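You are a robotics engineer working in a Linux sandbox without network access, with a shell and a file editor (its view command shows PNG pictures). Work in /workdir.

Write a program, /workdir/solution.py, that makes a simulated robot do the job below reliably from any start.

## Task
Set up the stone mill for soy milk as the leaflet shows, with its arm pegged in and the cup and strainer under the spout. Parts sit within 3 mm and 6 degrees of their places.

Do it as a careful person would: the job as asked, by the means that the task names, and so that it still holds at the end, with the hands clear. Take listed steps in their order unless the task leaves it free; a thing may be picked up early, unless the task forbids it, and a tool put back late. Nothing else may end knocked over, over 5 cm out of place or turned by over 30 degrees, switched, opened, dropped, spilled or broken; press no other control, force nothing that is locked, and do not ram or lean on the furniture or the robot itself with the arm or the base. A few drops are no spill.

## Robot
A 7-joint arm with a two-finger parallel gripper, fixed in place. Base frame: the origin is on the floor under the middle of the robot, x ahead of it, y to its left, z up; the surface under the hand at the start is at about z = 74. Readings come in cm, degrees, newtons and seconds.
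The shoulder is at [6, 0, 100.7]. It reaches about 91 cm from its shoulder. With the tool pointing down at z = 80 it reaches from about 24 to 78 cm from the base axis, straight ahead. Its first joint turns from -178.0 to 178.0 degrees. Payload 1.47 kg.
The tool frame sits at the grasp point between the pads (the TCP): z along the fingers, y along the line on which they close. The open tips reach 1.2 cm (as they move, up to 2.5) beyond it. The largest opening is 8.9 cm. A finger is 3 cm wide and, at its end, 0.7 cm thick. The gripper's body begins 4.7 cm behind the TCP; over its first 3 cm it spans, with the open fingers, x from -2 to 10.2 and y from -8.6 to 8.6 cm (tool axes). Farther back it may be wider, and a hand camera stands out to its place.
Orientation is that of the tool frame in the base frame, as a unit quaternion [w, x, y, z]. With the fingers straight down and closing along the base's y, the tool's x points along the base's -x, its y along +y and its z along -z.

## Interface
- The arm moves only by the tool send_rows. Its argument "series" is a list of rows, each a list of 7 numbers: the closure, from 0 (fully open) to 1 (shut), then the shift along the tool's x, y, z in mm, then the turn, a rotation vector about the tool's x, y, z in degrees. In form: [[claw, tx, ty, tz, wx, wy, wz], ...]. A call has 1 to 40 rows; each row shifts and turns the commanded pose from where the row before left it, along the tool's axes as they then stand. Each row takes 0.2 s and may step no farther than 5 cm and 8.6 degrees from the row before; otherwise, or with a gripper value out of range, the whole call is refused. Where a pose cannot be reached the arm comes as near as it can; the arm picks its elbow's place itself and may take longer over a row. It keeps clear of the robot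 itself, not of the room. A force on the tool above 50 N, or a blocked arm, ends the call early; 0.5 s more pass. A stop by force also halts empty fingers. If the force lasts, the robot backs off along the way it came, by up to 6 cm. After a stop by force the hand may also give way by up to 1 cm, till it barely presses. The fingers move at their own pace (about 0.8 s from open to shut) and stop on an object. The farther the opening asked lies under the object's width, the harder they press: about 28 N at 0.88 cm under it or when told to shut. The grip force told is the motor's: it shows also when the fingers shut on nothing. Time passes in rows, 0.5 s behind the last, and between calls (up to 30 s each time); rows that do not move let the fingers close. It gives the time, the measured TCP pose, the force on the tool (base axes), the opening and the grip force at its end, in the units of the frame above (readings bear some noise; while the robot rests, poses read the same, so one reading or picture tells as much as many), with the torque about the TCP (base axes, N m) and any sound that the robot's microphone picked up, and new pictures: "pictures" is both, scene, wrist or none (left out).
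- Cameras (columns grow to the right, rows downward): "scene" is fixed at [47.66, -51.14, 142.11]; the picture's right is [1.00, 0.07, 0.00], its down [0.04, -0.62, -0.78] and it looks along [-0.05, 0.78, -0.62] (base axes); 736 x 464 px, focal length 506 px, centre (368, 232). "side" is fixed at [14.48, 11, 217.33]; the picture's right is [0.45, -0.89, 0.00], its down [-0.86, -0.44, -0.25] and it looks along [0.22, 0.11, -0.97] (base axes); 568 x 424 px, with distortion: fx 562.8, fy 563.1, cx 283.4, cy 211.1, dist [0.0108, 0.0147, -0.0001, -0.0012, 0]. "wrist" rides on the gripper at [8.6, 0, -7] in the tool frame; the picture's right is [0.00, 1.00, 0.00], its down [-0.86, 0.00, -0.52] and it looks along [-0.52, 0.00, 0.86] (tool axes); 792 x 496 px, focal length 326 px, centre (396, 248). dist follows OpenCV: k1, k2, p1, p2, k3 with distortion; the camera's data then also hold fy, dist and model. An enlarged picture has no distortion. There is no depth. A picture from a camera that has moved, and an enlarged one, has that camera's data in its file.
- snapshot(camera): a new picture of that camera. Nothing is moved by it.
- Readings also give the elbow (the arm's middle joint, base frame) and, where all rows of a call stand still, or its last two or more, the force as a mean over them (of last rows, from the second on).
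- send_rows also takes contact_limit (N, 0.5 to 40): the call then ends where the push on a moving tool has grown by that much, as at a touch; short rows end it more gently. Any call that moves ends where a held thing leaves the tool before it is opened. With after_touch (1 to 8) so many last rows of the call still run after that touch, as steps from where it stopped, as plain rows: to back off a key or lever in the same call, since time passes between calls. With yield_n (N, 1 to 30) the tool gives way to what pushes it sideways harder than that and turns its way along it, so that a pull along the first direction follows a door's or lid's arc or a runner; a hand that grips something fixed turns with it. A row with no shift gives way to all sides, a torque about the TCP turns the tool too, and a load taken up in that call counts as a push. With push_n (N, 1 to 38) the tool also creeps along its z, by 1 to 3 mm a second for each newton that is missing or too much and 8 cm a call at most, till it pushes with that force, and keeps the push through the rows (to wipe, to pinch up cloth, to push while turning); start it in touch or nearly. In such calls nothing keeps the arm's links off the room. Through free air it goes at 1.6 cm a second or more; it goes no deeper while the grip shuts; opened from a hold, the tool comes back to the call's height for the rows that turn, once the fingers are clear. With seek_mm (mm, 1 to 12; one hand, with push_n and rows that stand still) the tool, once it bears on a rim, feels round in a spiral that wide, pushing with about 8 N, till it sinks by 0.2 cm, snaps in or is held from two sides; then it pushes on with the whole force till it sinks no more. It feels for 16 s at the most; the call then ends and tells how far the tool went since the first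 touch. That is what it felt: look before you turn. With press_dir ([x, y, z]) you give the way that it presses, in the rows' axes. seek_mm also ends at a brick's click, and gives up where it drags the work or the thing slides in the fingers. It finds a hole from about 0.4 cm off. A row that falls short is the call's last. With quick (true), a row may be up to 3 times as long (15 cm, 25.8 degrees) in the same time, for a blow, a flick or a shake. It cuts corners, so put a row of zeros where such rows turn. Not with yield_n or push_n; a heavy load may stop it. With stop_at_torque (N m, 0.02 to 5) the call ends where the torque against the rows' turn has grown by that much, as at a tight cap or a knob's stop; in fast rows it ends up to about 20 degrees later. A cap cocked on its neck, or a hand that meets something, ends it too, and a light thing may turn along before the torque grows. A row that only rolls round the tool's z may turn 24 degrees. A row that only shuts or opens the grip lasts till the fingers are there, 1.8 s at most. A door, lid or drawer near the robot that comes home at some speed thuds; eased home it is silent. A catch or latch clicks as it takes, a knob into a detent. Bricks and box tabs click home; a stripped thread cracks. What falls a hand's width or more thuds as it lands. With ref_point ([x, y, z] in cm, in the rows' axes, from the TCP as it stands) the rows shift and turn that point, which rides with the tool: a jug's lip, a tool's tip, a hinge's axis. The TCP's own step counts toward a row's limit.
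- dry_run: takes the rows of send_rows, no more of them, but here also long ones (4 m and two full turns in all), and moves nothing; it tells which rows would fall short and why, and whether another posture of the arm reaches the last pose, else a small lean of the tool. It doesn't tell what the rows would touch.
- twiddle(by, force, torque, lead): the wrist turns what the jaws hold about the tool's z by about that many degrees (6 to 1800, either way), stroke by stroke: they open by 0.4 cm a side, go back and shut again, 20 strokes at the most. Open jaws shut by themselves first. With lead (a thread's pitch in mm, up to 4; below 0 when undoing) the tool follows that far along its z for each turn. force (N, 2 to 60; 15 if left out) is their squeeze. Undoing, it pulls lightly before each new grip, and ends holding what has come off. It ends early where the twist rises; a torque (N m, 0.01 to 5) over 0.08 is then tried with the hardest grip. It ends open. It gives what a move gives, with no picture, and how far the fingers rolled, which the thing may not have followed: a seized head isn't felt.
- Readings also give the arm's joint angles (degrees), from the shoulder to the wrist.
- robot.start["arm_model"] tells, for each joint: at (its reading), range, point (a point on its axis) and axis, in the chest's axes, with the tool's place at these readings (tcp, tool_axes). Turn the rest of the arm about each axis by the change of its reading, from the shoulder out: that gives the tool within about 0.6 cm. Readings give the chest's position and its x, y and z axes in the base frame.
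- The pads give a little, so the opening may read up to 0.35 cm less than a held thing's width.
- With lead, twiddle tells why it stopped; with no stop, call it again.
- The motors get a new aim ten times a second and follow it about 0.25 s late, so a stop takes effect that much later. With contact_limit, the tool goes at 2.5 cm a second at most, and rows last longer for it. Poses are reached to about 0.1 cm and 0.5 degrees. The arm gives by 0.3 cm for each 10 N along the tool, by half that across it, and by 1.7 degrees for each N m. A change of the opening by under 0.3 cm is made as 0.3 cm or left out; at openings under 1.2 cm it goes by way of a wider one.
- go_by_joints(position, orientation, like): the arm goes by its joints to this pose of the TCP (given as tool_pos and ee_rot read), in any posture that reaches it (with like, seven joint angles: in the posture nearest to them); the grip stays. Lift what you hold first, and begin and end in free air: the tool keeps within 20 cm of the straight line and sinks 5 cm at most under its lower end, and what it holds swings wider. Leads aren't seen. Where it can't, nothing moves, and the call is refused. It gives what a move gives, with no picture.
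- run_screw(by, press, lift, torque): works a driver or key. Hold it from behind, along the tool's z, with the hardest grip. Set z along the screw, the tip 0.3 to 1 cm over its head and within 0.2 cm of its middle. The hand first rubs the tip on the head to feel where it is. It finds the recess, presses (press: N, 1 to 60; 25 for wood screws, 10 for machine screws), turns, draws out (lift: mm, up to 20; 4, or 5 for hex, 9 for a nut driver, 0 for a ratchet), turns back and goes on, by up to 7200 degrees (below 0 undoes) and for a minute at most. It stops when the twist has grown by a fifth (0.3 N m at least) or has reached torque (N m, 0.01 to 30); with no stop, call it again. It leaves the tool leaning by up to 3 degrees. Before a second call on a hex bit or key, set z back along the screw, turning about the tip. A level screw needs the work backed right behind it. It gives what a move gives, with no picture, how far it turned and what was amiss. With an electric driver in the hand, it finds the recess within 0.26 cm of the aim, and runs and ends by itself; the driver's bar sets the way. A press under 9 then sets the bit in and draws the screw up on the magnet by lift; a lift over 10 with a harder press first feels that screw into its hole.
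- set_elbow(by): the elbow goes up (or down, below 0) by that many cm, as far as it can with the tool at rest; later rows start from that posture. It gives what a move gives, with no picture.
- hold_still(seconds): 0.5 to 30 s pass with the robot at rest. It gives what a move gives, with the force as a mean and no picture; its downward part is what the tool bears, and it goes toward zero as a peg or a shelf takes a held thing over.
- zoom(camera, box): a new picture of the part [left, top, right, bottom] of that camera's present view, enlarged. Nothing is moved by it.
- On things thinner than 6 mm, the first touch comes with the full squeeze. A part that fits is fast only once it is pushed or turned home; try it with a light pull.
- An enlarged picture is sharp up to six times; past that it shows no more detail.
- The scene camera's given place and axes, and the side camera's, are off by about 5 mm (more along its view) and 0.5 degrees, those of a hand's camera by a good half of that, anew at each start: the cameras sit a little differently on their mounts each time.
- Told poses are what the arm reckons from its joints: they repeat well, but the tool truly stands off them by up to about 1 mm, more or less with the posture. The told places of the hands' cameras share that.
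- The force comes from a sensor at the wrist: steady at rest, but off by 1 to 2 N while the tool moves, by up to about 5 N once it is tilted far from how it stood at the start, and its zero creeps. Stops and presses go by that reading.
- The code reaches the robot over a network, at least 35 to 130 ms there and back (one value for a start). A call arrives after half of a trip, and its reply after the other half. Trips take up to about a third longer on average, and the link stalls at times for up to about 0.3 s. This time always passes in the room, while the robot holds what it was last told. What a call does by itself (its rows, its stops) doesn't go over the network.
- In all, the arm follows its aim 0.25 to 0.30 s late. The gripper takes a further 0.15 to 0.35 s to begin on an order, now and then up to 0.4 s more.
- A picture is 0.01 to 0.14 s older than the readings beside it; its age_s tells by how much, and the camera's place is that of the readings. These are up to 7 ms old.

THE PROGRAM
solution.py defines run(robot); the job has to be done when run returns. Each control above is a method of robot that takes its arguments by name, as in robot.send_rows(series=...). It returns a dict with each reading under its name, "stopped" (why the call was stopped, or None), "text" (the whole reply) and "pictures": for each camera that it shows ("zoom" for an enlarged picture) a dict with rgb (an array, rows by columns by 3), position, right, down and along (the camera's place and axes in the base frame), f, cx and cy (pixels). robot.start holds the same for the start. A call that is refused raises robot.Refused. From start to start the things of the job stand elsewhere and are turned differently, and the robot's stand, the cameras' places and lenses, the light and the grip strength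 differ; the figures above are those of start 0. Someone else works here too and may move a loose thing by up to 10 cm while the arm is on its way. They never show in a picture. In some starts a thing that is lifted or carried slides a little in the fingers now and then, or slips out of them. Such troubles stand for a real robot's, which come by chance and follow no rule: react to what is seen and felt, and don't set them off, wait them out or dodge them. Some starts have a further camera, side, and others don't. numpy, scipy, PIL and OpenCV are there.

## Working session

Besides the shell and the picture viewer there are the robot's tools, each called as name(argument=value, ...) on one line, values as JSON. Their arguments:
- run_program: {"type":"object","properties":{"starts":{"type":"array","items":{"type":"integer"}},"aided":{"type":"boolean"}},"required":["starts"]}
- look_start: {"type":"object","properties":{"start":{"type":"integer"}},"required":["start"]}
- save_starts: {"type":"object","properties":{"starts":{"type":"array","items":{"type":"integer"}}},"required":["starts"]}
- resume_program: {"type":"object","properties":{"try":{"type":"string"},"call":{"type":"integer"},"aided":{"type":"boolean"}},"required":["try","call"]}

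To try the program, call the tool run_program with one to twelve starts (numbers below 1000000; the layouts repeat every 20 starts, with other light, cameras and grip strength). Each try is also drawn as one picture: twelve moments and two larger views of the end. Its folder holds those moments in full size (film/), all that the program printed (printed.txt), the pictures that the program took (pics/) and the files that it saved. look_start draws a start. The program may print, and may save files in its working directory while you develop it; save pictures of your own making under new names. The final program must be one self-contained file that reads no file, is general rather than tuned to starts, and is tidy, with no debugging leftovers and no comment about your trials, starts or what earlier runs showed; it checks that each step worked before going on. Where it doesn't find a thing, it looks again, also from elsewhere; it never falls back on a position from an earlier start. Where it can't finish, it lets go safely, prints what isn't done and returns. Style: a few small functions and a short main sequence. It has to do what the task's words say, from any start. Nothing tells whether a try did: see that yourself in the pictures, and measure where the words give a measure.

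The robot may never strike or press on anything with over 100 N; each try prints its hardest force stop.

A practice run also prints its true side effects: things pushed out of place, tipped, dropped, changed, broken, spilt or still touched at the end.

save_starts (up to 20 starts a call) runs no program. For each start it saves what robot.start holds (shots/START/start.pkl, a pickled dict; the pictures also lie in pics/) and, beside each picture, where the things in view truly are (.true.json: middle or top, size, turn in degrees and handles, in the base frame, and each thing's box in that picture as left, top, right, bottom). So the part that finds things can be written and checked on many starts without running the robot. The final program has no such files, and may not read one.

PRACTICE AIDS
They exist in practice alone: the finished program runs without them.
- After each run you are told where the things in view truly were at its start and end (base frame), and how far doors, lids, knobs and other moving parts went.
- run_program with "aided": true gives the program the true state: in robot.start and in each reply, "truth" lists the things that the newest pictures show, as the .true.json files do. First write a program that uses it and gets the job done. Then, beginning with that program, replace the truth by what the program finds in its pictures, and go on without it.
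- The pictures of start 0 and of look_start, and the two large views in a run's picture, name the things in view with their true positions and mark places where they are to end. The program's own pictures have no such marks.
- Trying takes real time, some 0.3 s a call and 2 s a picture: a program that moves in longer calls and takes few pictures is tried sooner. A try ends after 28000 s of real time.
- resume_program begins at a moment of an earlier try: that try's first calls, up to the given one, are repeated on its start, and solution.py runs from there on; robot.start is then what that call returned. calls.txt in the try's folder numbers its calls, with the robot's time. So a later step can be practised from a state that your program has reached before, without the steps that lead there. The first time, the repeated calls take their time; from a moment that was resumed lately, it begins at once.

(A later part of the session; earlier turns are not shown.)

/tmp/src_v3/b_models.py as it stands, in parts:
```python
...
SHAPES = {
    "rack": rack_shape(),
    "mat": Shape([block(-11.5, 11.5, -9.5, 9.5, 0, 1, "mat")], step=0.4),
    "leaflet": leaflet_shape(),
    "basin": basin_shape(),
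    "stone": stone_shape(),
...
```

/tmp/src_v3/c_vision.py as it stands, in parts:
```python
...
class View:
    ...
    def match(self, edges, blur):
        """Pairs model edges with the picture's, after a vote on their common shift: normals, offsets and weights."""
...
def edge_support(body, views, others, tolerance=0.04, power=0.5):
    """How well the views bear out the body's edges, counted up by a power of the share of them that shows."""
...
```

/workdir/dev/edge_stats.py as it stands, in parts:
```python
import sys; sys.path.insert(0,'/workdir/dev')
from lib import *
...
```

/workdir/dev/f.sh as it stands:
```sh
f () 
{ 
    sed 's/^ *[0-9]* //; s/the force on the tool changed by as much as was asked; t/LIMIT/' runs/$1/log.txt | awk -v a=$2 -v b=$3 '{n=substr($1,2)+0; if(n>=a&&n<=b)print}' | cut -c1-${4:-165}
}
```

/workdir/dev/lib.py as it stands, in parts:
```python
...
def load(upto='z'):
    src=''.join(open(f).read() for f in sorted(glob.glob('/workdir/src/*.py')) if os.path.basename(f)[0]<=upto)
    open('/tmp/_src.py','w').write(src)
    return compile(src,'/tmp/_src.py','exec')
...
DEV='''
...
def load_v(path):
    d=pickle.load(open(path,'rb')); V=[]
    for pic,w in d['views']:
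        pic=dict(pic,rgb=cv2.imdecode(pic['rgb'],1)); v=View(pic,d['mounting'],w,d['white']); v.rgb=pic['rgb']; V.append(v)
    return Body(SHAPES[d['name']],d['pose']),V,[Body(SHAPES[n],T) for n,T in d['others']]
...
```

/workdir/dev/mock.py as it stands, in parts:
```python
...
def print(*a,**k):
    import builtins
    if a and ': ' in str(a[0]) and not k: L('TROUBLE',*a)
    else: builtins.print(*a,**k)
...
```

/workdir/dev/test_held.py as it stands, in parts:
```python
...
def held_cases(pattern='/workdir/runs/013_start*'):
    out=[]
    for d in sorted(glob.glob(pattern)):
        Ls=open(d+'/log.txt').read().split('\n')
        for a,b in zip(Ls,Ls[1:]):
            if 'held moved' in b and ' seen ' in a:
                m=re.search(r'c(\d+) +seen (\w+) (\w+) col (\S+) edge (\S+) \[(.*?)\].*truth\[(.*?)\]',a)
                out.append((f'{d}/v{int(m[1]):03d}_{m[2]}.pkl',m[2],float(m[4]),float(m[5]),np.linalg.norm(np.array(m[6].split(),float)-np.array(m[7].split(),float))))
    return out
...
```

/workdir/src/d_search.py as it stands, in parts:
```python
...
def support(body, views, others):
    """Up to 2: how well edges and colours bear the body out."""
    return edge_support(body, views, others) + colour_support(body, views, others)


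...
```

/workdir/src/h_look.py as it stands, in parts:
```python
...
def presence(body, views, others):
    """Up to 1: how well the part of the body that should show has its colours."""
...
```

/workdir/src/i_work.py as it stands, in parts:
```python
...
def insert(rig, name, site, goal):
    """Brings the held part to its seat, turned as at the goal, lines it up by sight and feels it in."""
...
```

View /tmp/m.png

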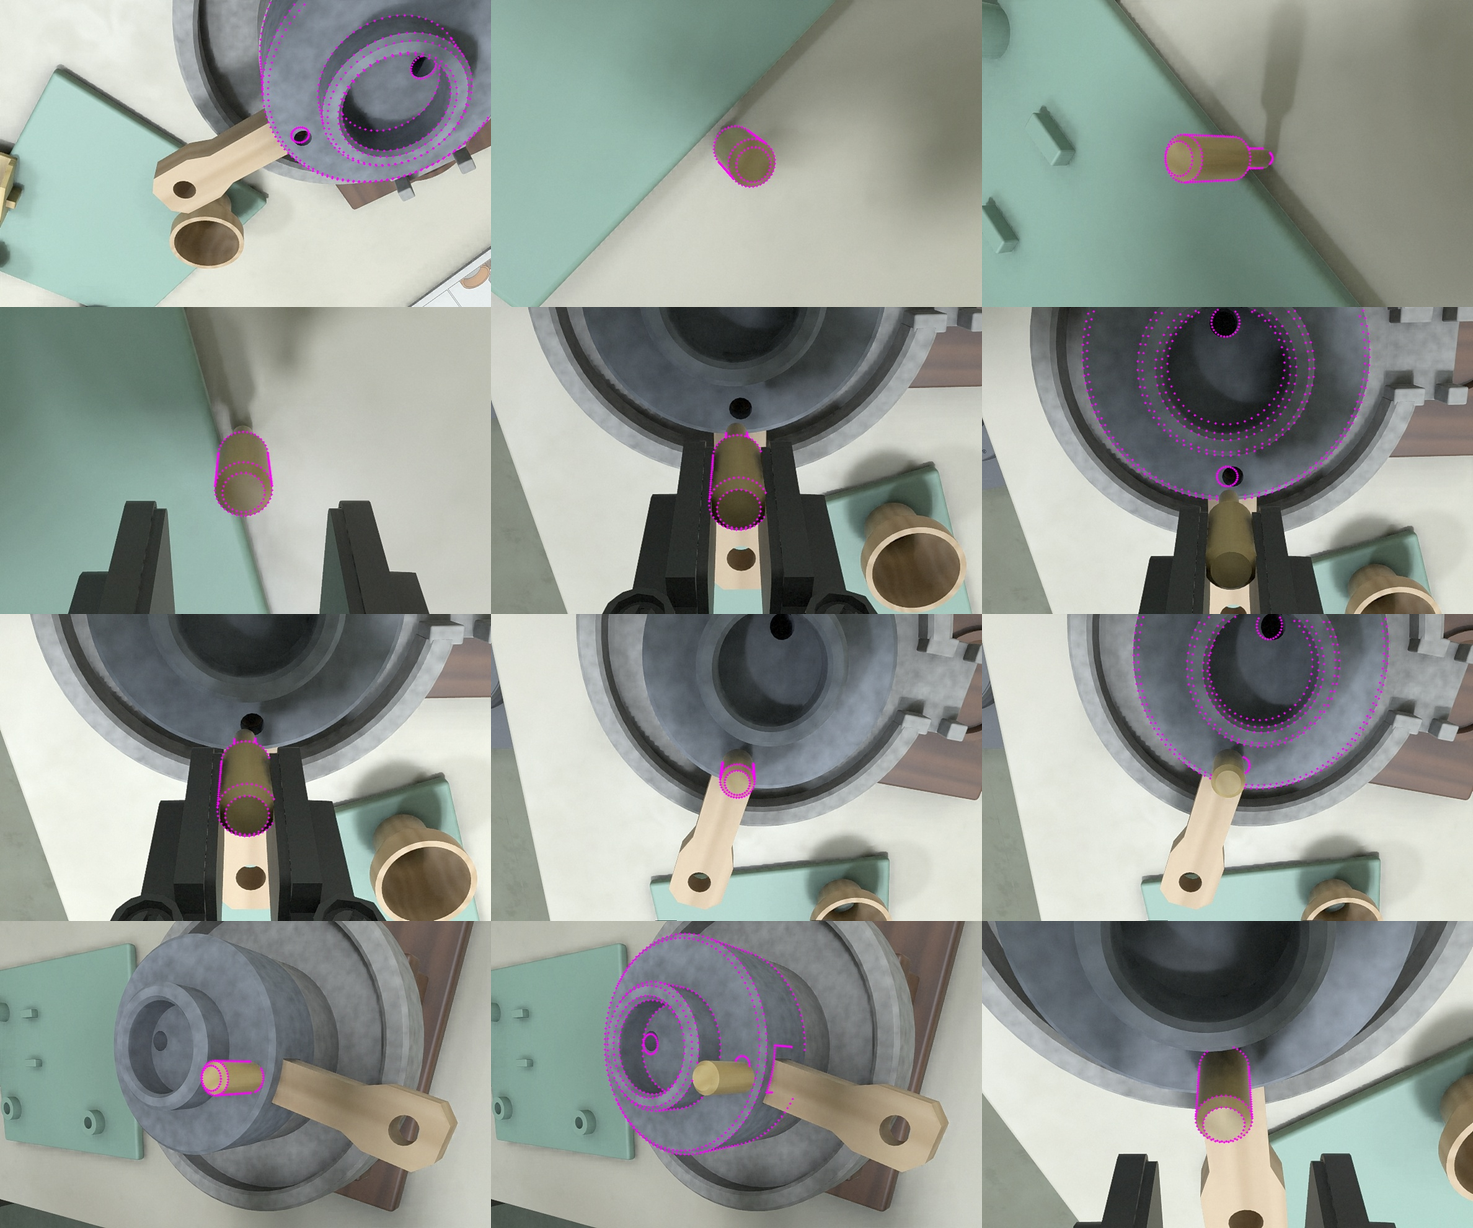

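```bash
cd /workdir && . dev/f.sh; f 016_start50 395 460 190 | grep -v "glide True"; echo ...;  f 016_start50 540 640 230 | grep -v "glide True" 
```

```text
c396 seen handle True col 0.90 edge 0.65 [50.59 37.51 90.52] tilt 1.4 yaw -61.7 | truth[50.5 37.4 90.6] 2 72.0
c396 seen arm True col 0.89 edge 0.75 [48.89 40.53 87.71] tilt 178.2 yaw -61.6 | truth[48.8 40.4 87.7] 2 -62.0
c396 seat moved [-0.2 -0.2 -0.4]mm[0.0 0.0 0.0]
c396 seated handle True [0.05 0.42] swivel -0.09 [-0.02 0.05 0.01]
c396 ===== hopper
c404 seen hopper True col 0.93 edge 0.61 [56.23 28.64 76.37] tilt 71.8 yaw -175.0 | truth[56.1 28.6 76.4] 72 -27.0
c404 plan hopper 2 2.16 g 0.90 w 5.8 gap 0.8 tilt 3 beta 75 at [0.68 -0.00 4.61]
c404 take_hold hopper
c405  grip 7.4 -> 7.43 0.1 F [-0.4 0.7 -1.4]
c414  seen hopper True col 0.89 edge 0.86 [56.21 28.62 76.37] tilt 71.8 yaw -84.4 | truth[56.1 28.6 76.4] 72 -27.0
c418  grip 0 -> 5.75 20.5 F [-0.6 0.1 -0.8]
c418 insert hopper
c429  seen hopper True col 0.89 edge 0.90 [45.91 46.62 94.65] tilt 0.3 yaw 163.0 | truth[45.8 46.5 94.6] 1 -171.0
c429  held moved [-0.3 -0.4 0.1] [-0.0 0.2 -0.1] w 5.75
c431  seen stone True col 0.62 edge 0.70 [45.86 46.40 88.26] tilt 0.2 yaw -62.1 | truth[45.7 46.3 88.3] 0 -63.0
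c431  seat moved [0.0 0.2 0.1]mm[0.0 0.0 0.0]
c434  seen hopper True col 0.88 edge 0.89 [45.93 46.36 94.03] tilt 0.2 yaw 163.0 | truth[45.8 46.3 94.0] 1 -171.0
c434  held moved [0.0 -0.0 -0.1] [0.0 -0.1 0.1] w 5.75
c437  ! send_rows contact_limit | wrist_force: [-0.7, -0.6, -1.4] | stopped in row 21: LIMIT |
c438  glide False miss [-1.1 0.6 3.6] [0.0 -0.1 -0.1] F [-0.9 -0.6 -1.8]
c439  grip 7.4 -> 7.35 0.1 F [-0.9 -0.6 -2.1]
c450 seen hopper True col 0.89 edge 0.71 [45.83 46.47 91.69] tilt 0.8 yaw 162.8 | truth[45.7 46.4 91.7] 0 -171.0
c450 seen stone True col 0.47 edge 0.58 [45.84 46.36 88.27] tilt 0.2 yaw -62.2 | truth[45.7 46.3 88.3] 0 -63.0
c450 seat moved [0.3 -0.3 0.1]mm[0.0 0.0 -0.1]
c450 seated hopper True [0.11 0.82]  [-0.10 0.04 0.00]
c450 ===== cup
c458 seen cup True col 0.68 edge 0.70 [68.74 20.44 77.62] tilt 0.2 yaw 0.0 | truth[68.6 20.4 77.6] 0 124.0
c458 plan cup 2 2.21 g 1.26 w 5.8 gap 0.8 tilt 15 beta 15 at [-0.36 -0.00 5.87]
c458 take_hold cup
c459  grip 7.4 -> 7.35 0.0 F [-0.2 0.3 -1.7]
...
c545 seen spout True col 0.92 edge 0.78 [59.83 13.21 76.30] tilt 0.3 yaw 21.5 | truth[59.7 13.1 76.2] 0 21.0
c545 plan spout 2 2.87 g 1.41 w 2.6 gap 0.8 tilt 15 beta 15 at [3.69 0.00 2.97]
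c545 take_hold spout
c546  grip 4.2 -> 4.16 0.0 F [0.4 1.3 -1.9]
c549  seen spout True col 0.89 edge 0.83 [59.84 13.24 76.28] tilt 0.2 yaw 21.5 | truth[59.7 13.1 76.2] 0 21.0
c553  grip 0 -> 2.6 21.4 F [-0.2 0.5 -1.4]
c553 insert spout
c559  seen spout True col 0.80 edge 0.82 [54.00 50.90 87.11] tilt 0.3 yaw 27.8 | truth[53.9 50.8 87.1] 0 28.0
c559  held moved [-0.1 -0.7 -0.0] [-0.2 0.3 0.2] w 2.6
c561  seen basin True col 0.71 edge 0.53 [49.63 48.43 79.90] tilt 0.1 yaw 28.1 | truth[49.6 48.3 79.9] 0 28.0
c561  seat moved [0.4 0.4 0.1]mm[-0.0 0.0 -0.0]
c564  seen spout True col 0.76 edge 0.82 [54.11 50.80 86.51] tilt 0.0 yaw 28.3 | truth[54.0 50.7 86.5] 1 28.0
c564  held moved [0.0 -0.0 0.1] [0.1 -0.2 0.1] w 2.6
c567  ! send_rows contact_limit | wrist_force: [-0.5, 0.5, -1.0] | stopped in row 6: LIMITh |
c568  glide False miss [-0.3 0.6 17.4] [0.0 -0.0 -0.3] F [-0.7 0.5 -1.3]
c569  ! send_rows push_n seek_mm | wrist_force: [0.1, 0.8, -1.3] | mean force: [0.54, 0.35, 4.73] | the tool went since the first touch: [0.2, 0.03, -0.65] | stopped in row 3: it sank and bears again, or is held from two sides; th
c573  seen spout True col 0.86 edge 0.78 [54.26 50.89 87.80] tilt 16.6 yaw 27.5 | truth[54.2 50.8 87.8] 17 27.0
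c573  held moved [4.4 0.1 -6.4] [0.6 -16.6 0.5] w 2.6
c575  seen basin True col 0.78 edge 0.55 [49.66 48.45 79.91] tilt 0.1 yaw 28.1 | truth[49.6 48.3 79.9] 0 28.0
c575  seat moved [0.3 0.0 0.1]mm[0.0 0.0 -0.0]
c576  TRUTH MOVED pivot [45.8, 46.3, 85.6] 0 -> [45.7, 46.2, 85.6] 5
c576  TRUTH MOVED hopper [45.7, 46.4, 91.7] 0 -> [45.5, 46.1, 91.8] 0
c576  ! send_rows contact_limit | wrist_force: [0.9, 0.8, -1.6] | stopped in row 5: LIMITh |
c577  glide False miss [1.1 0.4 4.5] [-0.2 0.6 0.4] F [0.6 0.7 -1.5]
c579  seen spout True col 0.79 edge 0.77 [54.22 50.86 86.91] tilt 0.4 yaw 28.6 | truth[54.2 50.8 86.9] 1 28.0
c579  held moved [-0.1 -0.0 0.2] [-0.1 0.1 -0.2] w 2.6
c580  ! send_rows contact_limit | wrist_force: [1.9, 1.9, -0.3] | stopped in row 8: LIMITh |
c581  glide False miss [1.8 0.4 6.1] [-0.1 0.3 0.0] F [2.1 1.9 0.4]
c582  ! send_rows contact_limit | wrist_force: [2.1, 2.1, 0.0] | stopped in row 10: LIMIT |
c583  glide False miss [1.6 0.9 8.9] [0.1 0.0 -0.3] F [3.1 2.2 1.1]
c584  ! send_rows contact_limit | wrist_force: [2.7, 2.1, 0.6] | stopped in row 7: LIMITh |
c585  glide False miss [1.8 0.6 20.4] [0.2 0.4 -0.3] F [2.8 2.0 1.0]
c586  ! send_rows push_n seek_mm | wrist_force: [0.2, 0.4, -0.5] | mean force: [1.9, 1.31, 3.55] | the tool went since the first touch: [0.25, 0.19, -1.17] | stopped in row 3: it sank and bears again, or is held from two sides; th
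c590  seen spout True col 0.80 edge 0.72 [54.11 50.81 87.14] tilt 0.7 yaw 28.3 | truth[54.1 50.7 87.3] 3 28.0
c590  held moved [0.0 0.0 -0.0] [-0.3 -0.4 -0.2] w 2.6
c592  seat moved [0.0 0.0 0.0]mm[0.0 0.0 0.0]
c593  ! send_rows contact_limit | wrist_force: [0.8, 0.9, -0.6] | stopped in row 3: LIMITh |
c594  glide False miss [0.6 0.4 5.6] [-0.3 0.6 0.0] F [2.2 2.6 0.3]
c596  seen spout True col 0.81 edge 0.73 [54.15 50.86 87.07] tilt 1.1 yaw 28.0 | truth[54.1 50.8 87.2] 3 28.0
c596  held moved [0.1 -0.0 -0.0] [0.0 -0.6 0.0] w 2.6
c597  ! send_rows contact_limit | wrist_force: [1.7, 1.8, 0.0] | stopped in row 6: LIMITh |
c598  glide False miss [1.3 0.8 8.9] [-0.2 0.6 -0.1] F [2.3 2.2 0.4]
c599  ! send_rows contact_limit | wrist_force: [2.2, 2.3, 0.1] | stopped in row 6: LIMITh |
c600  glide False miss [1.6 0.7 12.7] [-0.1 0.3 0.2] F [2.7 2.6 0.9]
c601  ! send_rows contact_limit | wrist_force: [1.9, 1.8, 0.6] | stopped in row 7: LIMITh |
c602  glide False miss [1.5 0.4 25.2] [-0.1 0.3 -0.2] F [3.3 2.3 1.5]
c603  ! send_rows push_n seek_mm | wrist_force: [-0.2, 0.7, -0.2] | mean force: [2.04, 1.87, 3.38] | the tool went since the first touch: [0.41, 0.33, -1.65] | stopped in row 3: it sank and bears again, or is held from two sides; 
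c605  TRUTH MOVED hopper [45.5, 46.1, 91.8] 0 -> [45.3, 46.0, 92.1] 14
c605  TROUBLE it does not go in
c605 recover spout
c605  set_down
c606   TRUTH MOVED hopper [45.3, 46.0, 92.1] 14 -> [45.6, 46.2, 91.7] 0
c612   seen spout True col 0.88 edge 0.82 [60.00 13.34 78.31] tilt 0.2 yaw 21.8 | truth[59.9 13.2 78.4] 1 22.0
c612   held moved [0.1 0.1 -0.0] [0.1 -0.7 -0.4] w 2.6
c614   ! send_rows contact_limit | wrist_force: [-0.4, 0.3, -1.6] | stopped in row 20: LIMIT |
c615   glide False miss [-0.1 0.5 3.0] [0.1 0.0 -0.2] F [-0.5 0.3 -2.0]
c616   grip 4.2 -> 4.2 0.2 F [-0.4 0.2 -2.0]
c617  survey_mill
c630   seen basin True col 0.63 edge 0.59 [49.72 48.34 79.90] tilt 0.1 yaw 28.2 | truth[49.6 48.3 79.9] 0 28.0
c630   seen arm True col 0.88 edge 0.66 [48.83 40.43 87.68] tilt 177.8 yaw -62.1 | truth[48.7 40.3 87.7] 2 -61.0
c630   seated arm True [0.15 2.20] swivel -0.97 [-0.01 -0.12 -0.07]
c630   seen peg True col 0.84 edge 0.60 [47.46 43.01 89.53] tilt 1.6 yaw -61.9 | truth[47.3 42.9 89.5] 0 -136.0
c630   seated peg True [0.13 1.58]  [-0.03 -0.13 0.01]
c630   seen handle True col 0.82 edge 0.66 [50.55 37.40 90.53] tilt 2.0 yaw -61.7 | truth[50.4 37.3 90.6] 2 73.0
c630   seated handle True [0.15 0.18] swivel -0.97 [-0.02 0.13 0.07]
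c630   seen hopper True col 0.89 edge 0.68 [45.79 46.31 91.70] tilt 1.3 yaw 162.8 | truth[45.6 46.2 91.7] 0 -167.0
c630   seated hopper True [0.08 1.31]  [0.02 -0.07 0.01]
c630   seen strainer True col 0.77 edge 0.69 [58.21 52.90 80.30] tilt 0.1 yaw -152.0 | truth[58.1 52.8 80.3] 0 -129.0
c630   seated strainer True [0.16 0.09]  [-0.14 0.05 0.06]
c639 seen spout True col 0.92 edge 0.84 [59.88 13.22 76.21] tilt 0.2 yaw 21.8 | truth[59.8 13.1 76.2] 0 22.0
c639 plan spout 2 2.95 g 1.12 w 2.6 gap 0.8 tilt 15 beta 15 at [3.14 0.00 3.27]
c639 take_hold spout
c640  grip 4.2 -> 4.2 0.0 F [0.0 0.5 -1.5]
```

```bash
cd /workdir && . dev/f.sh; f 016_start49 226 400 170 | grep -v "glide True\|held moved\|grip" 
```

```text
c228 insert peg
c233  ! go_by_joints | wrist_force: [6.6, -3.4, 0.7] | heard: thud, thud | stopped: the held thing left the tool; the commanded pose is now the measur |
c234  TROUBLE it has slipped out
c234 recover peg
c234  survey_mill
c246   seen basin True col 0.70 edge 0.59 [52.90 38.07 79.88] tilt 0.1 yaw 27.3 | truth[53.0 37.9 79.9] 0 27.0
c246   seen arm True col 0.91 edge 0.71 [52.07 30.32 87.75] tilt 178.8 yaw -62.8 | truth[52.2 30.2 87.7] 1 -63.0
c246   seated arm True [0.07 1.22] swivel 0.31 [-0.00 0.07 -0.02]
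c254 find peg 0.73 [47.4 46.0 84.7]
c254 seen peg True col 0.53 edge 0.42 [50.79 43.17 73.40] tilt 66.5 yaw 2.0 | truth[43.4 72.0 74.6] 90 -6.0
c254 plan peg 2 30.00
c254 plan peg 1 30.00
c254 make_room peg
c254  plan peg 1 30.00
c254  plan peg 1 30.00
c254  drag peg
c254  TROUBLE the fingers can't get at it
c254 recover peg
c254  survey_mill
c267   seen basin True col 0.71 edge 0.60 [52.91 38.07 79.88] tilt 0.1 yaw 27.3 | truth[53.0 37.9 79.9] 0 27.0
c267   seen arm True col 0.91 edge 0.73 [52.07 30.33 87.72] tilt 178.5 yaw -62.9 | truth[52.2 30.2 87.7] 1 -63.0
c267   seated arm True [0.08 1.46] swivel 0.30 [-0.01 0.07 -0.04]
c267  survey_parts
c275   find handle 1.54 [22.6 61.2 78.6]
c275   find peg 0.83 [43.1 72.2 74.7]
c283 find peg 0.68 [51.6 45.8 74.1]
c283 seen peg False col 0.14 edge 0.39 [50.78 43.14 73.59] tilt 64.8 yaw 1.3 | truth[43.4 72.0 74.6] 90 -6.0
c283 survey_parts
c291  find peg 1.20 [43.2 72.1 74.7]
c298 seen peg True col 0.92 edge 0.84 [43.33 72.10 74.61] tilt 89.5 yaw 173.9 | truth[43.4 72.0 74.6] 90 -6.0
c298 plan peg 2 30.00
c298 plan peg 1 6.03 g 4.34 w 0.6 gap 0.45 tilt 45 beta 135 at [2.49 -0.00 -0.08]
c298 park peg
c298  plan peg 2 30.00
c298  plan peg 2 30.00
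c298  plan peg 2 30.00
c298  plan peg 2 30.00
c298  plan peg 2 30.00
c298  plan peg 2 30.00
c298 make_room peg
c298  plan peg 1 6.09 g 4.34 w 0.6 gap 0.45 tilt 45 beta 135 at [2.49 -0.00 -0.08]
c298  plan peg 1 6.11 g 4.34 w 0.6 gap 0.45 tilt 45 beta 135 at [2.49 -0.00 -0.08]
c298  drag peg
c303   ! send_rows contact_limit | wrist_force: [0.0, -0.2, 0.4] | stopped in row 9: LIMITh |
c303   glide False miss [-0.4 -0.2 12.7] [0.0 0.4 -0.3] F [0.0 -0.2 0.4]
c313 seen peg True col 0.93 edge 0.86 [43.31 72.09 74.61] tilt 89.5 yaw 174.1 | truth[43.4 72.0 74.6] 90 -6.0
c313 plan peg 2 30.00
c313 plan peg 1 5.72 g 4.34 w 0.6 gap 0.45 tilt 46 beta 135 at [2.49 -0.00 -0.08]
c313 park peg
c313  plan peg 2 30.00
c313  plan peg 2 30.00
c313  plan peg 2 30.00
c313  plan peg 2 30.00
c313  plan peg 2 30.00
c313  plan peg 2 30.00
c313 make_room peg
c313  plan peg 1 5.61 g 4.34 w 0.6 gap 0.45 tilt 46 beta 135 at [2.49 -0.00 -0.08]
c313  plan peg 1 5.74 g 4.34 w 0.6 gap 0.45 tilt 46 beta 135 at [2.49 -0.00 -0.08]
c313  drag peg
c319   ! send_rows contact_limit | wrist_force: [0.0, -0.2, 0.2] | stopped in row 15: LIMIT |
c319   glide False miss [-0.4 -0.9 8.2] [-0.0 0.2 0.2] F [0.0 -0.2 0.2]
c331 seen peg True col 0.93 edge 0.84 [43.20 72.09 74.60] tilt 89.6 yaw 174.0 | truth[43.4 72.0 74.6] 90 -6.0
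c331 plan peg 2 30.00
c331 plan peg 1 5.65 g 4.34 w 0.6 gap 0.45 tilt 45 beta 135 at [2.49 -0.00 -0.08]
c331 park peg
c331  plan peg 2 30.00
c331  plan peg 2 30.00
c331  plan peg 2 30.00
c331  plan peg 2 30.00
c331  plan peg 2 30.00
c331  plan peg 2 30.00
c331 make_room peg
c331  plan peg 1 5.49 g 4.34 w 0.6 gap 0.45 tilt 45 beta 135 at [2.49 -0.00 -0.08]
c331  plan peg 1 5.55 g 4.34 w 0.6 gap 0.45 tilt 45 beta 135 at [2.49 -0.00 -0.08]
c331  drag peg
c336   ! send_rows contact_limit | wrist_force: [0.3, -0.3, 0.2] | stopped in row 18: LIMIT |
c336   glide False miss [0.3 -0.1 6.0] [0.0 0.1 0.1] F [0.3 -0.3 0.2]
c347 seen peg True col 0.93 edge 0.85 [43.24 72.05 74.59] tilt 89.6 yaw 178.0 | truth[43.4 71.9 74.6] 90 -2.0
c347 plan peg 2 30.00
c347 plan peg 1 6.13 g 4.34 w 0.6 gap 0.45 tilt 45 beta 135 at [2.49 -0.00 -0.08]
c347 park peg
c347  plan peg 2 30.00
c347  plan peg 2 30.00
c347  plan peg 2 30.00
c347  plan peg 2 30.00
c347  plan peg 2 30.00
c347  plan peg 2 30.00
c347 make_room peg
c347  plan peg 1 6.32 g 4.34 w 0.6 gap 0.45 tilt 45 beta 135 at [2.49 -0.00 -0.08]
c347  plan peg 1 5.86 g 4.34 w 0.6 gap 0.45 tilt 45 beta 135 at [2.49 -0.00 -0.08]
c347  drag peg
c354   ! send_rows contact_limit | wrist_force: [0.0, 0.1, 0.5] | stopped in row 20: LIMIT |
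c354   glide False miss [0.1 0.1 4.5] [-0.1 -0.2 -0.0] F [0.0 0.1 0.5]
c364 find peg 1.61 [42.7 71.6 74.5]
c364 seen peg True col 0.93 edge 0.82 [42.74 71.56 74.53] tilt 89.6 yaw 9.8 | truth[42.9 71.4 74.6] 90 -170.0
c364 plan peg 2 30.00
c364 plan peg 1 5.18 g 3.84 w 0.6 gap 0.8 tilt 45 beta 135 at [2.49 -0.00 -0.08]
c364 park peg
c364  plan peg 2 8.56 g 4.90 w 4.5 gap 0.8 tilt 45 beta 90 at [-1.46 1.91 2.25]
c364  plan peg 2 5.42 g 1.31 w 1.2 gap 0.8 tilt 0 beta 90 at [1.92 -0.00 4.36]
c364  plan peg 2 8.09 g 4.90 w 4.5 gap 0.8 tilt 45 beta 90 at [-1.46 1.91 2.25]
c364  plan peg 2 4.02 g 1.31 w 1.2 gap 0.8 tilt 0 beta 90 at [1.92 -0.00 4.36]
c364  plan peg 2 8.49 g 4.90 w 4.5 gap 0.8 tilt 45 beta 90 at [-1.46 1.91 2.25]
c364  plan peg 2 4.72 g 1.31 w 1.2 gap 0.8 tilt 0 beta 90 at [1.92 -0.00 4.36]
c364  plan peg 2 8.14 g 4.90 w 4.5 gap 0.8 tilt 45 beta 90 at [-1.46 1.91 2.25]
c364  plan peg 2 3.82 g 1.31 w 1.2 gap 0.8 tilt 0 beta 90 at [1.92 -0.00 4.36]
c364  plan peg 2 7.98 g 4.90 w 4.5 gap 0.8 tilt 45 beta 90 at [-1.46 1.91 2.25]
c364  plan peg 2 5.21 g 2.67 w 1.2 gap 0.8 tilt 15 beta 75 at [2.24 -0.00 4.40]
c364  plan peg 2 8.41 g 4.90 w 4.5 gap 0.8 tilt 45 beta 90 at [-1.46 1.91 2.25]
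c364  plan peg 2 4.02 g 1.54 w 1.2 gap 0.8 tilt 0 beta 90 at [2.07 -0.00 4.36]
c364  take_hold peg
c372   seen peg True col 0.93 edge 0.84 [42.76 71.54 74.54] tilt 89.6 yaw -170.6 | truth[42.9 71.4 74.6] 90 -170.0
c376  set_down
c386   seen peg True col 0.87 edge 0.92 [0.77 59.96 76.77] tilt 89.8 yaw 74.6 | truth[0.9 59.8 76.8] 90 -106.0
c388   ! send_rows contact_limit | wrist_force: [0.4, 0.0, 0.2] | stopped in row 20: LIMIT |
c389   glide False miss [-0.2 -0.3 2.8] [-0.0 0.3 0.3] F [0.4 -0.1 0.3]
```

```bash
cd /workdir && cat > dev/seat_stats.py <<'EOF'
import glob,re,sys,numpy as np,collections
D=collections.defaultdict(list); C=collections.defaultdict(list)
for f in sorted(sum((glob.glob(f'/workdir/runs/{r}_*/log.txt') for r in sys.argv[1:]),[])):
    for l in open(f):
        m=re.match(r'\s*\d+ c\d+ seated (\w+) True .*\[([^\]]*)\]\s*$',l)
        if m: D[m[1]].append(list(map(float,m[2].split())))
        m=re.search(r'seen (\w+) (\w+) col (\S+) edge (\S+) \[([^\]]*)\].*truth\[([^\]]*)\]',l)
        if m: C[m[1]].append((m[2]=='True',float(m[3]),float(m[4]),np.linalg.norm(np.array(m[5].split(),float)-np.array(m[6].split(),float)),f.split('/')[-2],l.split()[1]))
for k,v in D.items(): print(k,len(v),np.round(np.mean(v,0),3),np.round(np.std(v,0),3))
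for k,v in C.items():
    good=np.array([x[1:3] for x in v if x[3]<.6]); 
    print(k,len(good),'col',np.round(np.percentile(good[:,0],[0,2,10,50]),2),'edge',np.round(np.percentile(good[:,1],[0,2,10,50]),2),'| bad accepted',[(x[1],x[2],round(x[3],1),x[4][-6:],x[5]) for x in v if x[0] and x[3]>.8][:6])
EOF
python3 dev/seat_stats.py 015 016; grep -h "seek_mm" runs/01[56]*/log.txt | wc -l; for r in runs/01[56]*; do awk -v r=$r '/insert /{p=$NF} /seek_mm/{print r, p}' $r/log.txt; done | sort | uniq -c
```

```text
pivot 18 [ 0.003 -0.006 -0.077] [0.042 0.045 0.052]
stone 16 [ 0.015  0.004 -0.098] [0.05  0.063 0.02 ]
arm 16 [ 0.007  0.024 -0.05 ] [0.042 0.073 0.067]
peg 15 [-0.003 -0.011 -0.003] [0.048 0.05  0.013]
handle 16 [-0.013  0.017 -0.029] [0.061 0.047 0.039]
hopper 15 [-0.015 -0.003  0.013] [0.05  0.055 0.013]
cup 15 [-0.01   0.015  0.012] [0.078 0.048 0.031]
strainer 15 [-0.017  0.021  0.008] [0.079 0.059 0.031]
spout 15 [ 0.007 -0.007 -0.049] [0.054 0.048 0.037]
pivot 126 col [-0.99  0.55  0.59  0.77] edge [0.25 0.61 0.64 0.83] | bad accepted [(-0.75, 0.55, np.float64(4.9), 'tart33', 'c83'), (-0.14, 0.6, np.float64(8.7), 'tart40', 'c313')]
basin 184 col [-0.11  0.45  0.52  0.7 ] edge [0.45 0.49 0.53 0.64] | bad accepted []
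stone 196 col [-0.1   0.27  0.36  0.7 ] edge [0.55 0.57 0.6  0.68] | bad accepted [(0.7, 0.32, np.float64(3.0), 'tart33', 'c205'), (0.71, 0.28, np.float64(3.0), 'tart33', 'c209')]
arm 164 col [0.7  0.76 0.81 0.88] edge [0.32 0.57 0.71 0.82] | bad accepted []
peg 189 col [0.57 0.66 0.82 0.91] edge [0.58 0.63 0.71 0.84] | bad accepted [(0.53, 0.42, np.float64(29.8), 'tart49', 'c254')]
handle 108 col [0.34 0.54 0.63 0.85] edge [0.55 0.57 0.63 0.74] | bad accepted []
hopper 94 col [0.83 0.83 0.85 0.9 ] edge [0.54 0.6  0.65 0.74] | bad accepted []
cup 106 col [-0.89 -0.88 -0.5   0.6 ] edge [0.42 0.5  0.62 0.76] | bad accepted [(0.4, 0.44, np.float64(1.2), 'tart33', 'c568'), (0.83, 0.38, np.float64(1.1), 'tart33', 'c577')]
strainer 94 col [0.59 0.61 0.68 0.75] edge [0.57 0.64 0.69 0.86] | bad accepted []
spout 100 col [0.44 0.7  0.79 0.89] edge [0.62 0.67 0.73 0.82] | bad accepted []
18
      1 runs/015_start131 handle
      1 runs/015_start131 spout
      1 runs/015_start22 handle
      2 runs/016_start40 pivot
      1 runs/016_start43 spout
      8 runs/016_start47 peg
      1 runs/016_start49 spout
      3 runs/016_start50 spout
```

```bash
cd /workdir && grep -H "seen .* True" runs/01[356]*/log.txt | sed 's/runs\///; s/\/log.txt: *[0-9]*//' | awk '{for(i=1;i<=NF;i++){if($i=="col")c=$(i+1); if($i=="edge")e=$(i+1)}; if(c<0.25||e<0.55 && $4!="basin")print}' | cut -c1-135 | grep -v "013_" | head -60
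```

```text
015_start131 c282 seen arm True col 0.80 edge 0.32 [36.86 42.16 87.86] tilt 177.5 yaw 154.0 | truth[36.8 42.3 87.7] 2 150.0
015_start131 c519 seen cup True col -0.83 edge 0.77 [36.83 26.59 78.19] tilt 1.0 yaw -99.9 | truth[36.9 26.6 78.2] 0 -27.0
015_start22 c403 seen cup True col 0.76 edge 0.51 [75.15 10.16 77.60] tilt 5.7 yaw -0.2 | truth[75.1 10.4 77.6] 0 -83.0
015_start22 c407  seen cup True col 0.70 edge 0.42 [75.23 10.22 77.63] tilt 5.5 yaw 150.1 | truth[75.1 10.4 77.6] 0 -83.0
015_start22 c418  seen cup True col 0.13 edge 0.88 [49.09 40.49 80.46] tilt 5.4 yaw 77.3 | truth[49.1 40.6 80.4] 5 -156.0
015_start22 c423  seen cup True col 0.11 edge 0.88 [48.98 40.26 79.73] tilt 0.2 yaw 77.6 | truth[49.0 40.4 79.7] 0 -155.0
015_start22 c462  seen cup True col 0.16 edge 0.72 [48.98 40.34 78.31] tilt 0.8 yaw 77.6 | truth[49.0 40.4 78.2] 0 -156.0
015_start22 c479 seen cup True col -0.81 edge 0.75 [48.87 40.39 78.30] tilt 0.8 yaw 77.6 | truth[49.0 40.4 78.2] 0 -156.0
015_start33 c83 seen pivot True col -0.75 edge 0.55 [10.13 54.92 73.45] tilt 149.2 yaw -167.8 | truth[5.8 53.0 74.6] 90 -43.0
015_start33 c205 seen stone True col 0.70 edge 0.32 [24.46 56.31 74.52] tilt 5.0 yaw -10.8 | truth[24.9 56.5 77.5] 0 -141.0
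015_start33 c209  seen stone True col 0.71 edge 0.28 [24.41 56.29 74.57] tilt 5.0 yaw -10.8 | truth[24.9 56.5 77.5] 0 -141.0
015_start33 c256  seen stone True col 0.21 edge 0.64 [40.59 42.53 91.09] tilt 0.5 yaw -65.6 | truth[40.6 42.6 91.2] 0 -65.0
015_start33 c568 seen cup True col 0.40 edge 0.44 [77.10 17.07 77.99] tilt 162.0 yaw 1.0 | truth[76.6 16.4 77.2] 19 -82.0
015_start33 c577   seen cup True col 0.83 edge 0.38 [77.06 17.05 77.98] tilt 162.1 yaw 131.6 | truth[76.6 16.4 77.2] 19 -82.0
015_start33 c663  seen cup True col 0.17 edge 0.78 [53.01 48.46 78.15] tilt 0.8 yaw -155.7 | truth[53.0 48.5 78.2] 0 -59.0
015_start33 c682 seen cup True col -0.41 edge 0.78 [52.98 48.45 78.18] tilt 0.8 yaw -155.7 | truth[53.0 48.5 78.2] 0 -59.0
015_start37 c338  seen cup True col 0.75 edge 0.46 [82.18 17.55 77.24] tilt 20.7 yaw -152.6 | truth[82.1 17.5 77.2] 20 -146.0
015_start37 c411 seen cup True col -0.63 edge 0.76 [50.69 30.37 78.17] tilt 0.1 yaw -88.5 | truth[50.6 30.4 78.2] 0 -81.0
015_start37 c463  seen hopper True col 0.92 edge 0.54 [54.03 43.97 91.71] tilt 0.2 yaw -178.9 | truth[53.9 43.9 91.7] 0 16.0
015_start44 c361  seen cup True col 0.64 edge 0.50 [52.70 -31.97 77.62] tilt 3.6 yaw -97.6 | truth[52.7 -32.1 77.6] 0 -40.0
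015_start44 c370  seen cup True col 0.11 edge 0.85 [52.74 -4.57 80.40] tilt 3.6 yaw -85.4 | truth[52.8 -4.7 80.4] 4 -28.0
015_start44 c375  seen cup True col 0.03 edge 0.83 [52.77 -4.60 79.71] tilt 0.2 yaw -86.1 | truth[52.8 -4.7 79.7] 0 -29.0
015_start44 c432 seen cup True col 0.00 edge 0.83 [52.85 -4.67 78.12] tilt 0.2 yaw -85.7 | truth[52.9 -4.8 78.2] 0 -28.0
015_start65 c379  seen cup True col 0.24 edge 0.83 [61.97 -7.06 80.41] tilt 0.9 yaw -11.6 | truth[61.8 -7.0 80.4] 1 -104.0
015_start65 c384  seen cup True col 0.23 edge 0.81 [61.75 -6.89 79.72] tilt 0.2 yaw -12.2 | truth[61.6 -6.8 79.7] 0 -104.0
015_start65 c447 seen cup True col -0.80 edge 0.78 [61.67 -6.86 78.18] tilt 0.4 yaw -12.2 | truth[61.5 -6.8 78.2] 0 -104.0
015_start95 c366  seen cup True col 0.24 edge 0.86 [60.20 9.35 80.41] tilt 0.4 yaw 15.4 | truth[60.2 9.5 80.4] 0 -148.0
015_start95 c371  seen cup True col 0.23 edge 0.85 [60.18 9.25 79.73] tilt 0.5 yaw 15.9 | truth[60.2 9.4 79.7] 0 -148.0
015_start95 c431 seen cup True col -0.77 edge 0.89 [60.24 9.36 78.22] tilt 0.3 yaw 15.4 | truth[60.2 9.5 78.2] 0 -151.0
016_start118 c202  seen stone True col -0.10 edge 0.78 [48.89 38.28 88.32] tilt 0.2 yaw 116.1 | truth[48.9 38.2 88.3] 0 120.0
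016_start118 c455 seen cup True col -0.89 edge 0.82 [36.50 31.98 78.19] tilt 0.1 yaw 12.0 | truth[36.5 32.0 78.2] 0 -151.0
016_start40 c313 seen pivot True col -0.14 edge 0.60 [52.79 23.52 86.00] tilt 45.5 yaw 10.1 | truth[47.8 30.6 85.6] 5 -41.0
016_start41 c407 seen cup True col -0.81 edge 0.71 [35.71 -17.79 78.14] tilt 1.7 yaw -137.9 | truth[35.6 -17.6 78.2] 0 34.0
016_start43 c395 seen cup True col -0.87 edge 0.78 [31.36 -3.76 78.28] tilt 0.2 yaw 33.0 | truth[31.4 -3.9 78.2] 0 -37.0
016_start46 c143  seen stone True col 0.23 edge 0.90 [46.53 41.15 88.29] tilt 0.1 yaw 122.6 | truth[46.5 41.3 88.3] 0 123.0
016_start46 c385 seen cup True col -0.60 edge 0.79 [34.99 33.78 78.16] tilt 0.2 yaw -162.8 | truth[34.9 33.8 78.2] 0 10.0
016_start47 c521  seen arm True col 0.90 edge 0.33 [43.37 35.07 87.76] tilt 178.3 yaw -57.3 | truth[43.2 34.9 87.7] 1 -60.0
016_start47 c662 seen cup True col -0.88 edge 0.88 [51.26 48.59 78.17] tilt 0.1 yaw -145.3 | truth[51.2 48.5 78.2] 0 167.0
016_start48 c323  seen cup True col 0.21 edge 0.77 [35.26 -4.12 80.31] tilt 0.2 yaw -144.3 | truth[35.4 -4.1 80.3] 0 168.0
016_start48 c328  seen cup True col 0.20 edge 0.75 [35.39 -4.02 79.65] tilt 0.2 yaw -144.3 | truth[35.5 -4.0 79.6] 0 168.0
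016_start48 c393 seen cup True col -0.89 edge 0.77 [35.21 -4.05 78.18] tilt 0.3 yaw -144.4 | truth[35.4 -4.0 78.2] 0 168.0
016_start49 c254 seen peg True col 0.53 edge 0.42 [50.79 43.17 73.40] tilt 66.5 yaw 2.0 | truth[43.4 72.0 74.6] 90 -6.0
016_start49 c615  seen cup True col 0.00 edge 0.84 [61.32 42.42 80.35] tilt 0.0 yaw -167.7 | truth[61.4 42.3 80.3] 0 143.0
016_start49 c620  seen cup True col -0.00 edge 0.84 [61.33 42.30 79.65] tilt 0.0 yaw -167.7 | truth[61.4 42.2 79.6] 0 143.0
016_start49 c663  seen cup True col 0.24 edge 0.75 [61.18 42.36 78.18] tilt 1.5 yaw -167.7 | truth[61.3 42.3 78.2] 0 143.0
016_start49 c681 seen cup True col -0.28 edge 0.80 [61.17 42.29 78.18] tilt 1.5 yaw -167.7 | truth[61.3 42.2 78.2] 0 143.0
016_start50 c538 seen cup True col -0.25 edge 0.85 [58.06 52.87 78.16] tilt 0.1 yaw -151.9 | truth[58.0 52.8 78.2] 0 152.0
```

```bash
cd /workdir && cat > dev/insp_stats.py <<'EOF'
import sys,re; sys.path.insert(0,'/workdir/dev')
from lib import *
exec(load()); exec(DEV)
import collections
R=collections.defaultdict(list)
for f in sorted(sum((glob.glob(f'/workdir/runs/{r}_*/log.txt') for r in sys.argv[1:]),[])):
    last=None
    for l in open(f):
        m=re.match(r'\s*\d+ c(\d+) seen (\w+) (\w+) col (\S+) edge (\S+) \[([^\]]*)\].*truth\[([^\]]*)\]',l)
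        if not m or m[1]==last: continue
        last=m[1]
        p=f.replace('log.txt',f'v{int(m[1]):03d}_{m[2]}.pkl')
        b,V,O=load_v(p)
        err=np.linalg.norm(b.centre-np.array(m[7].split(),float))
        R[m[2],bool(err<.6),bool(b.centre[2]>80 or np.linalg.norm(b.centre-[o for o in O if o.shape is SHAPES['basin']][0].centre)<11)].append((round(support(b,V,O),2),round(edge_support(b,V,O,power=0),2),round(presence(b,V,O),2),p.split('/')[-2][-6:]+'c'+m[1]))
for k,v in sorted(R.items()): print(k,len(v),[tuple(map(str,x)) for x in sorted(v)[::1 if k[1] else -1][:3]])
EOF
time python3 dev/insp_stats.py 015 016 | tr -d "'"
```

```text
(arm, False, False) 2 [(-0.26, 0.08, -1.0, tart44c157), (-0.26, 0.05, -0.89, art118c170)]
(arm, True, False) 33 [(1.2, 0.78, 0.85, tart50c225), (1.5, 0.73, 0.9, tart95c142), (1.52, 0.83, 0.73, tart33c280)]
(arm, True, True) 19 [(0.91, 0.77, 0.89, art131c460), (1.0, 0.86, 0.89, art131c437), (1.09, 0.75, 0.88, tart48c169)]
(cup, False, False) 2 [(0.88, 0.44, 0.4, tart33c568), (0.06, 0.14, -0.33, tart33c604)]
(cup, True, False) 14 [(1.17, 0.51, 0.76, tart22c403), (1.18, 0.56, 0.6, tart44c356), (1.24, 0.61, 0.71, tart37c332)]
(cup, True, True) 15 [(0.69, 0.62, 0.83, tart33c638), (0.7, 0.6, 0.88, tart41c339), (0.72, 0.67, 0.5, tart22c438)]
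(handle, False, False) 1 [(0.74, 0.31, 0.21, tart22c303)]
(handle, False, True) 2 [(0.48, 0.35, 0.18, art131c266), (0.0, 0.0, 0.0, tart49c489)]
(handle, True, False) 16 [(1.38, 0.56, 0.75, tart65c269), (1.55, 0.68, 0.67, tart44c272), (1.6, 0.69, 0.85, tart37c245)]
(handle, True, True) 17 [(1.15, 0.52, 0.87, tart22c347), (1.33, 0.57, 0.88, tart33c521), (1.36, 0.65, 0.9, tart50c396)]
(hopper, False, False) 1 [(0.91, 0.25, 0.75, tart65c316)]
(hopper, True, False) 14 [(1.49, 0.61, 0.93, tart50c404), (1.53, 0.78, 0.86, tart33c528), (1.54, 0.76, 0.89, tart46c267)]
(hopper, True, True) 15 [(1.33, 0.78, 0.91, tart46c300), (1.35, 0.71, 0.89, tart50c450), (1.42, 0.78, 0.92, tart41c295)]
(peg, False, False) 1 [(0.12, 0.17, -0.99, tart33c389)]
(peg, False, True) 2 [(0.16, 0.42, 0.53, tart49c254), (0.08, 0.39, 0.14, tart49c283)]
(peg, True, False) 24 [(1.53, 0.71, 0.93, tart22c260), (1.61, 0.82, 0.93, tart49c364), (1.66, 0.65, 0.91, tart48c178)]
(peg, True, True) 21 [(1.04, 0.63, 0.87, tart47c494), (1.11, 0.73, 0.9, tart43c213), (1.12, 0.73, 0.93, tart22c294)]
(pivot, False, False) 2 [(0.44, 0.55, -0.75, tart33c83), (0.24, 0.31, -0.92, tart33c124)]
(pivot, False, True) 2 [(0.74, 0.6, -0.14, tart40c313), (0.2, 0.32, -0.98, tart40c347)]
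(pivot, True, False) 20 [(1.56, 0.62, 0.87, tart40c57), (1.63, 0.75, 0.89, tart22c57), (1.69, 0.82, 0.69, tart33c47)]
(pivot, True, True) 23 [(1.22, 0.64, 0.68, tart40c198), (1.24, 0.66, 0.65, tart40c269), (1.24, 0.67, 0.71, tart40c365)]
(spout, True, False) 16 [(1.53, 0.76, 0.91, tart41c413), (1.53, 0.78, 0.9, tart33c691), (1.54, 0.72, 0.89, tart37c418)]
(spout, True, True) 15 [(1.46, 0.8, 0.88, tart22c526), (1.47, 0.73, 0.89, tart37c452), (1.49, 0.79, 0.86, tart43c442)]
(stone, False, False) 1 [(0.72, 0.31, 0.69, tart33c205)]
(stone, True, False) 20 [(1.21, 0.62, 0.47, tart22c165), (1.25, 0.79, 0.59, tart47c121), (1.29, 0.66, 0.56, tart43c89)]
(stone, True, True) 16 [(1.45, 0.75, 0.57, tart47c155), (1.49, 0.76, 0.69, tart33c274), (1.5, 0.69, 0.86, tart65c128)]
(strainer, False, False) 1 [(-0.31, 0.1, -0.83, art131c468)]
(strainer, True, False) 17 [(1.35, 0.72, 0.71, tart48c354), (1.36, 0.84, 0.77, tart41c373), (1.46, 0.78, 0.8, art118c417)]
(strainer, True, True) 15 [(1.05, 0.66, 0.77, tart37c411), (1.09, 0.71, 0.76, tart33c682), (1.13, 0.71, 0.79, tart50c538)]
real	0m52.961s
user	0m51.518s
sys	0m0.542s
```

```bash
cd /workdir && . dev/f.sh; f 016_start118 136 196 170 | grep -v "glide True\|held moved\|grip"; f 016_start50 55 100 170 | grep -v "glide True\|held moved\|grip"; f 016_start47 90 122 170 | grep -v "glide True\|held moved\|grip"
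```

```text
c136  seen arm True col 0.84 edge 0.86 [21.94 71.97 74.63] tilt 0.3 yaw -35.6 | truth[21.8 72.0 74.7] 180 -36.0
c140 insert arm
c142  REFUSED go_by_joints it found no way there; nothing moved
c143  swing off: from [60 55 11 59 39 63 -96] asked [61 59 16 48 -10 92 -133] got [67 59 4 48 0 92 -137]
c147  seen arm True col 0.81 edge 0.87 [43.76 46.02 90.52] tilt 41.0 yaw 83.1 | truth[43.7 46.1 90.5] 139 83.0
c149  seen stone True col 0.66 edge 0.87 [48.83 38.31 88.28] tilt 0.2 yaw 116.7 | truth[48.7 38.4 88.3] 0 117.0
c149  seat moved [-0.4 0.1 0.4]mm[-0.0 0.0 -0.1]
c152  seen arm True col 0.78 edge 0.86 [43.77 45.93 90.43] tilt 40.6 yaw 83.5 | truth[43.7 46.0 90.4] 140 83.0
c152  slide_in
c154   ! send_rows contact_limit | wrist_force: [-3.1, 0.5, -0.8] | stopped in row 3: LIMITh |
c155   glide False miss [-11.0 -37.6 25.2] [19.7 -27.4 -25.4] F [-2.8 0.3 -0.9]
c156   ! send_rows contact_limit | wrist_force: [-2.6, 0.6, -1.1] | stopped in row 3: LIMITh |
c157   glide False miss [-20.7 -17.9 30.7] [19.7 -27.4 -25.4] F [-2.6 0.2 -1.4]
c158   ! send_rows contact_limit | wrist_force: [-4.4, 0.3, -1.3] | stopped in row 36: LIMIT |
c159   glide False miss [2.4 -60.4 12.1] [16.0 -22.8 -30.4] F [-4.5 -0.1 -1.4]
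c160   ! send_rows contact_limit | wrist_force: [-6.1, 0.6, -0.9] | stopped in row 7: LIMITh |
c161   glide False miss [0.6 -55.6 8.1] [11.6 -22.4 -32.6] F [-6.1 0.8 -1.2]
c162   ! send_rows contact_limit | wrist_force: [-4.6, 0.6, -1.6] | stopped in row 8: LIMITh |
c163   glide False miss [-5.5 -44.4 17.0] [11.8 -21.7 -32.8] F [-5.0 -0.3 -0.4]
c164   ! send_rows contact_limit | wrist_force: [-5.5, 0.3, -1.3] | stopped in row 8: LIMITh |
c165   glide False miss [-8.2 -39.2 25.7] [11.9 -20.9 -33.5] F [-5.4 0.2 -0.9]
c165  square_up
c170 TROUBLE no free way
c172 TROUBLE no free way
c173 TROUBLE no free way
c174 TROUBLE no free way
c184 seen arm True col 0.88 edge 0.83 [45.73 40.49 90.01] tilt 0.2 yaw 75.0 | truth[45.7 40.5 90.0] 180 75.0
c184 plan arm 2 1.76 g 1.27 w 2.6 gap 0.8 tilt 0 beta 0 at [8.34 0.00 2.11]
c184 take_hold arm
c189  seen arm True col 0.92 edge 0.89 [45.77 40.50 90.00] tilt 0.2 yaw 74.9 | truth[45.7 40.5 90.0] 180 75.0
c193 insert arm
c58 insert pivot
c62  ! go_by_joints | wrist_force: [-0.1, 0.3, -0.3] | stopped: the held thing left the tool; the commanded pose is now the measur |
c63  TROUBLE it has slipped out
c63 recover pivot
c63  survey_mill
c77   seen basin True col 0.74 edge 0.57 [49.73 48.36 79.88] tilt 0.0 yaw 28.2 | truth[49.6 48.3 79.9] 0 28.0
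c77 TROUBLE no place to look from
c77 recover pivot
c77  survey_mill
c89   seen basin True col 0.72 edge 0.58 [49.73 48.36 79.88] tilt 0.0 yaw 28.1 | truth[49.6 48.3 79.9] 0 28.0
c89  survey_parts
c98   find stone 1.36 [31.0 63.9 77.4]
c98   find arm 1.50 [15.8 61.0 76.1]
c98   find handle 1.85 [29.3 74.1 74.9]
c98   find peg 1.64 [20.2 74.9 75.4]
c98   find pivot 1.59 [44.8 56.8 74.6]
c92  seen stone True col 0.58 edge 0.76 [34.88 61.77 77.27] tilt 10.0 yaw -169.4 | truth[34.8 61.7 77.3] 10 -169.0
c96 insert stone
c99  ! go_by_joints | wrist_force: [0.5, 0.2, 0.2] | stopped: the held thing left the tool; the commanded pose is now the measur |
c100  TROUBLE it has slipped out
c100 recover stone
c100  survey_mill
c114   seen basin True col 0.68 edge 0.64 [43.39 43.18 79.91] tilt 0.1 yaw 34.7 | truth[43.3 43.1 79.9] 0 35.0
c114   seen pivot True col 0.59 edge 0.63 [39.83 40.62 85.59] tilt 0.7 yaw -145.4 | truth[39.7 40.6 85.6] 0 -41.0
c114   seated pivot True [0.09 0.73]  [0.00 -0.06 -0.06]
c121 find stone 1.25 [35.0 52.7 76.5]
c121 seen stone True col 0.59 edge 0.79 [34.95 52.74 76.52] tilt 0.1 yaw -109.2 | truth[34.9 52.7 76.5] 0 -101.0
c121 plan stone 2 1.94 g 1.34 w 5.2 gap 0.8 tilt 0 beta 0 at [-0.47 -0.47 6.03]
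c121 take_hold stone
```

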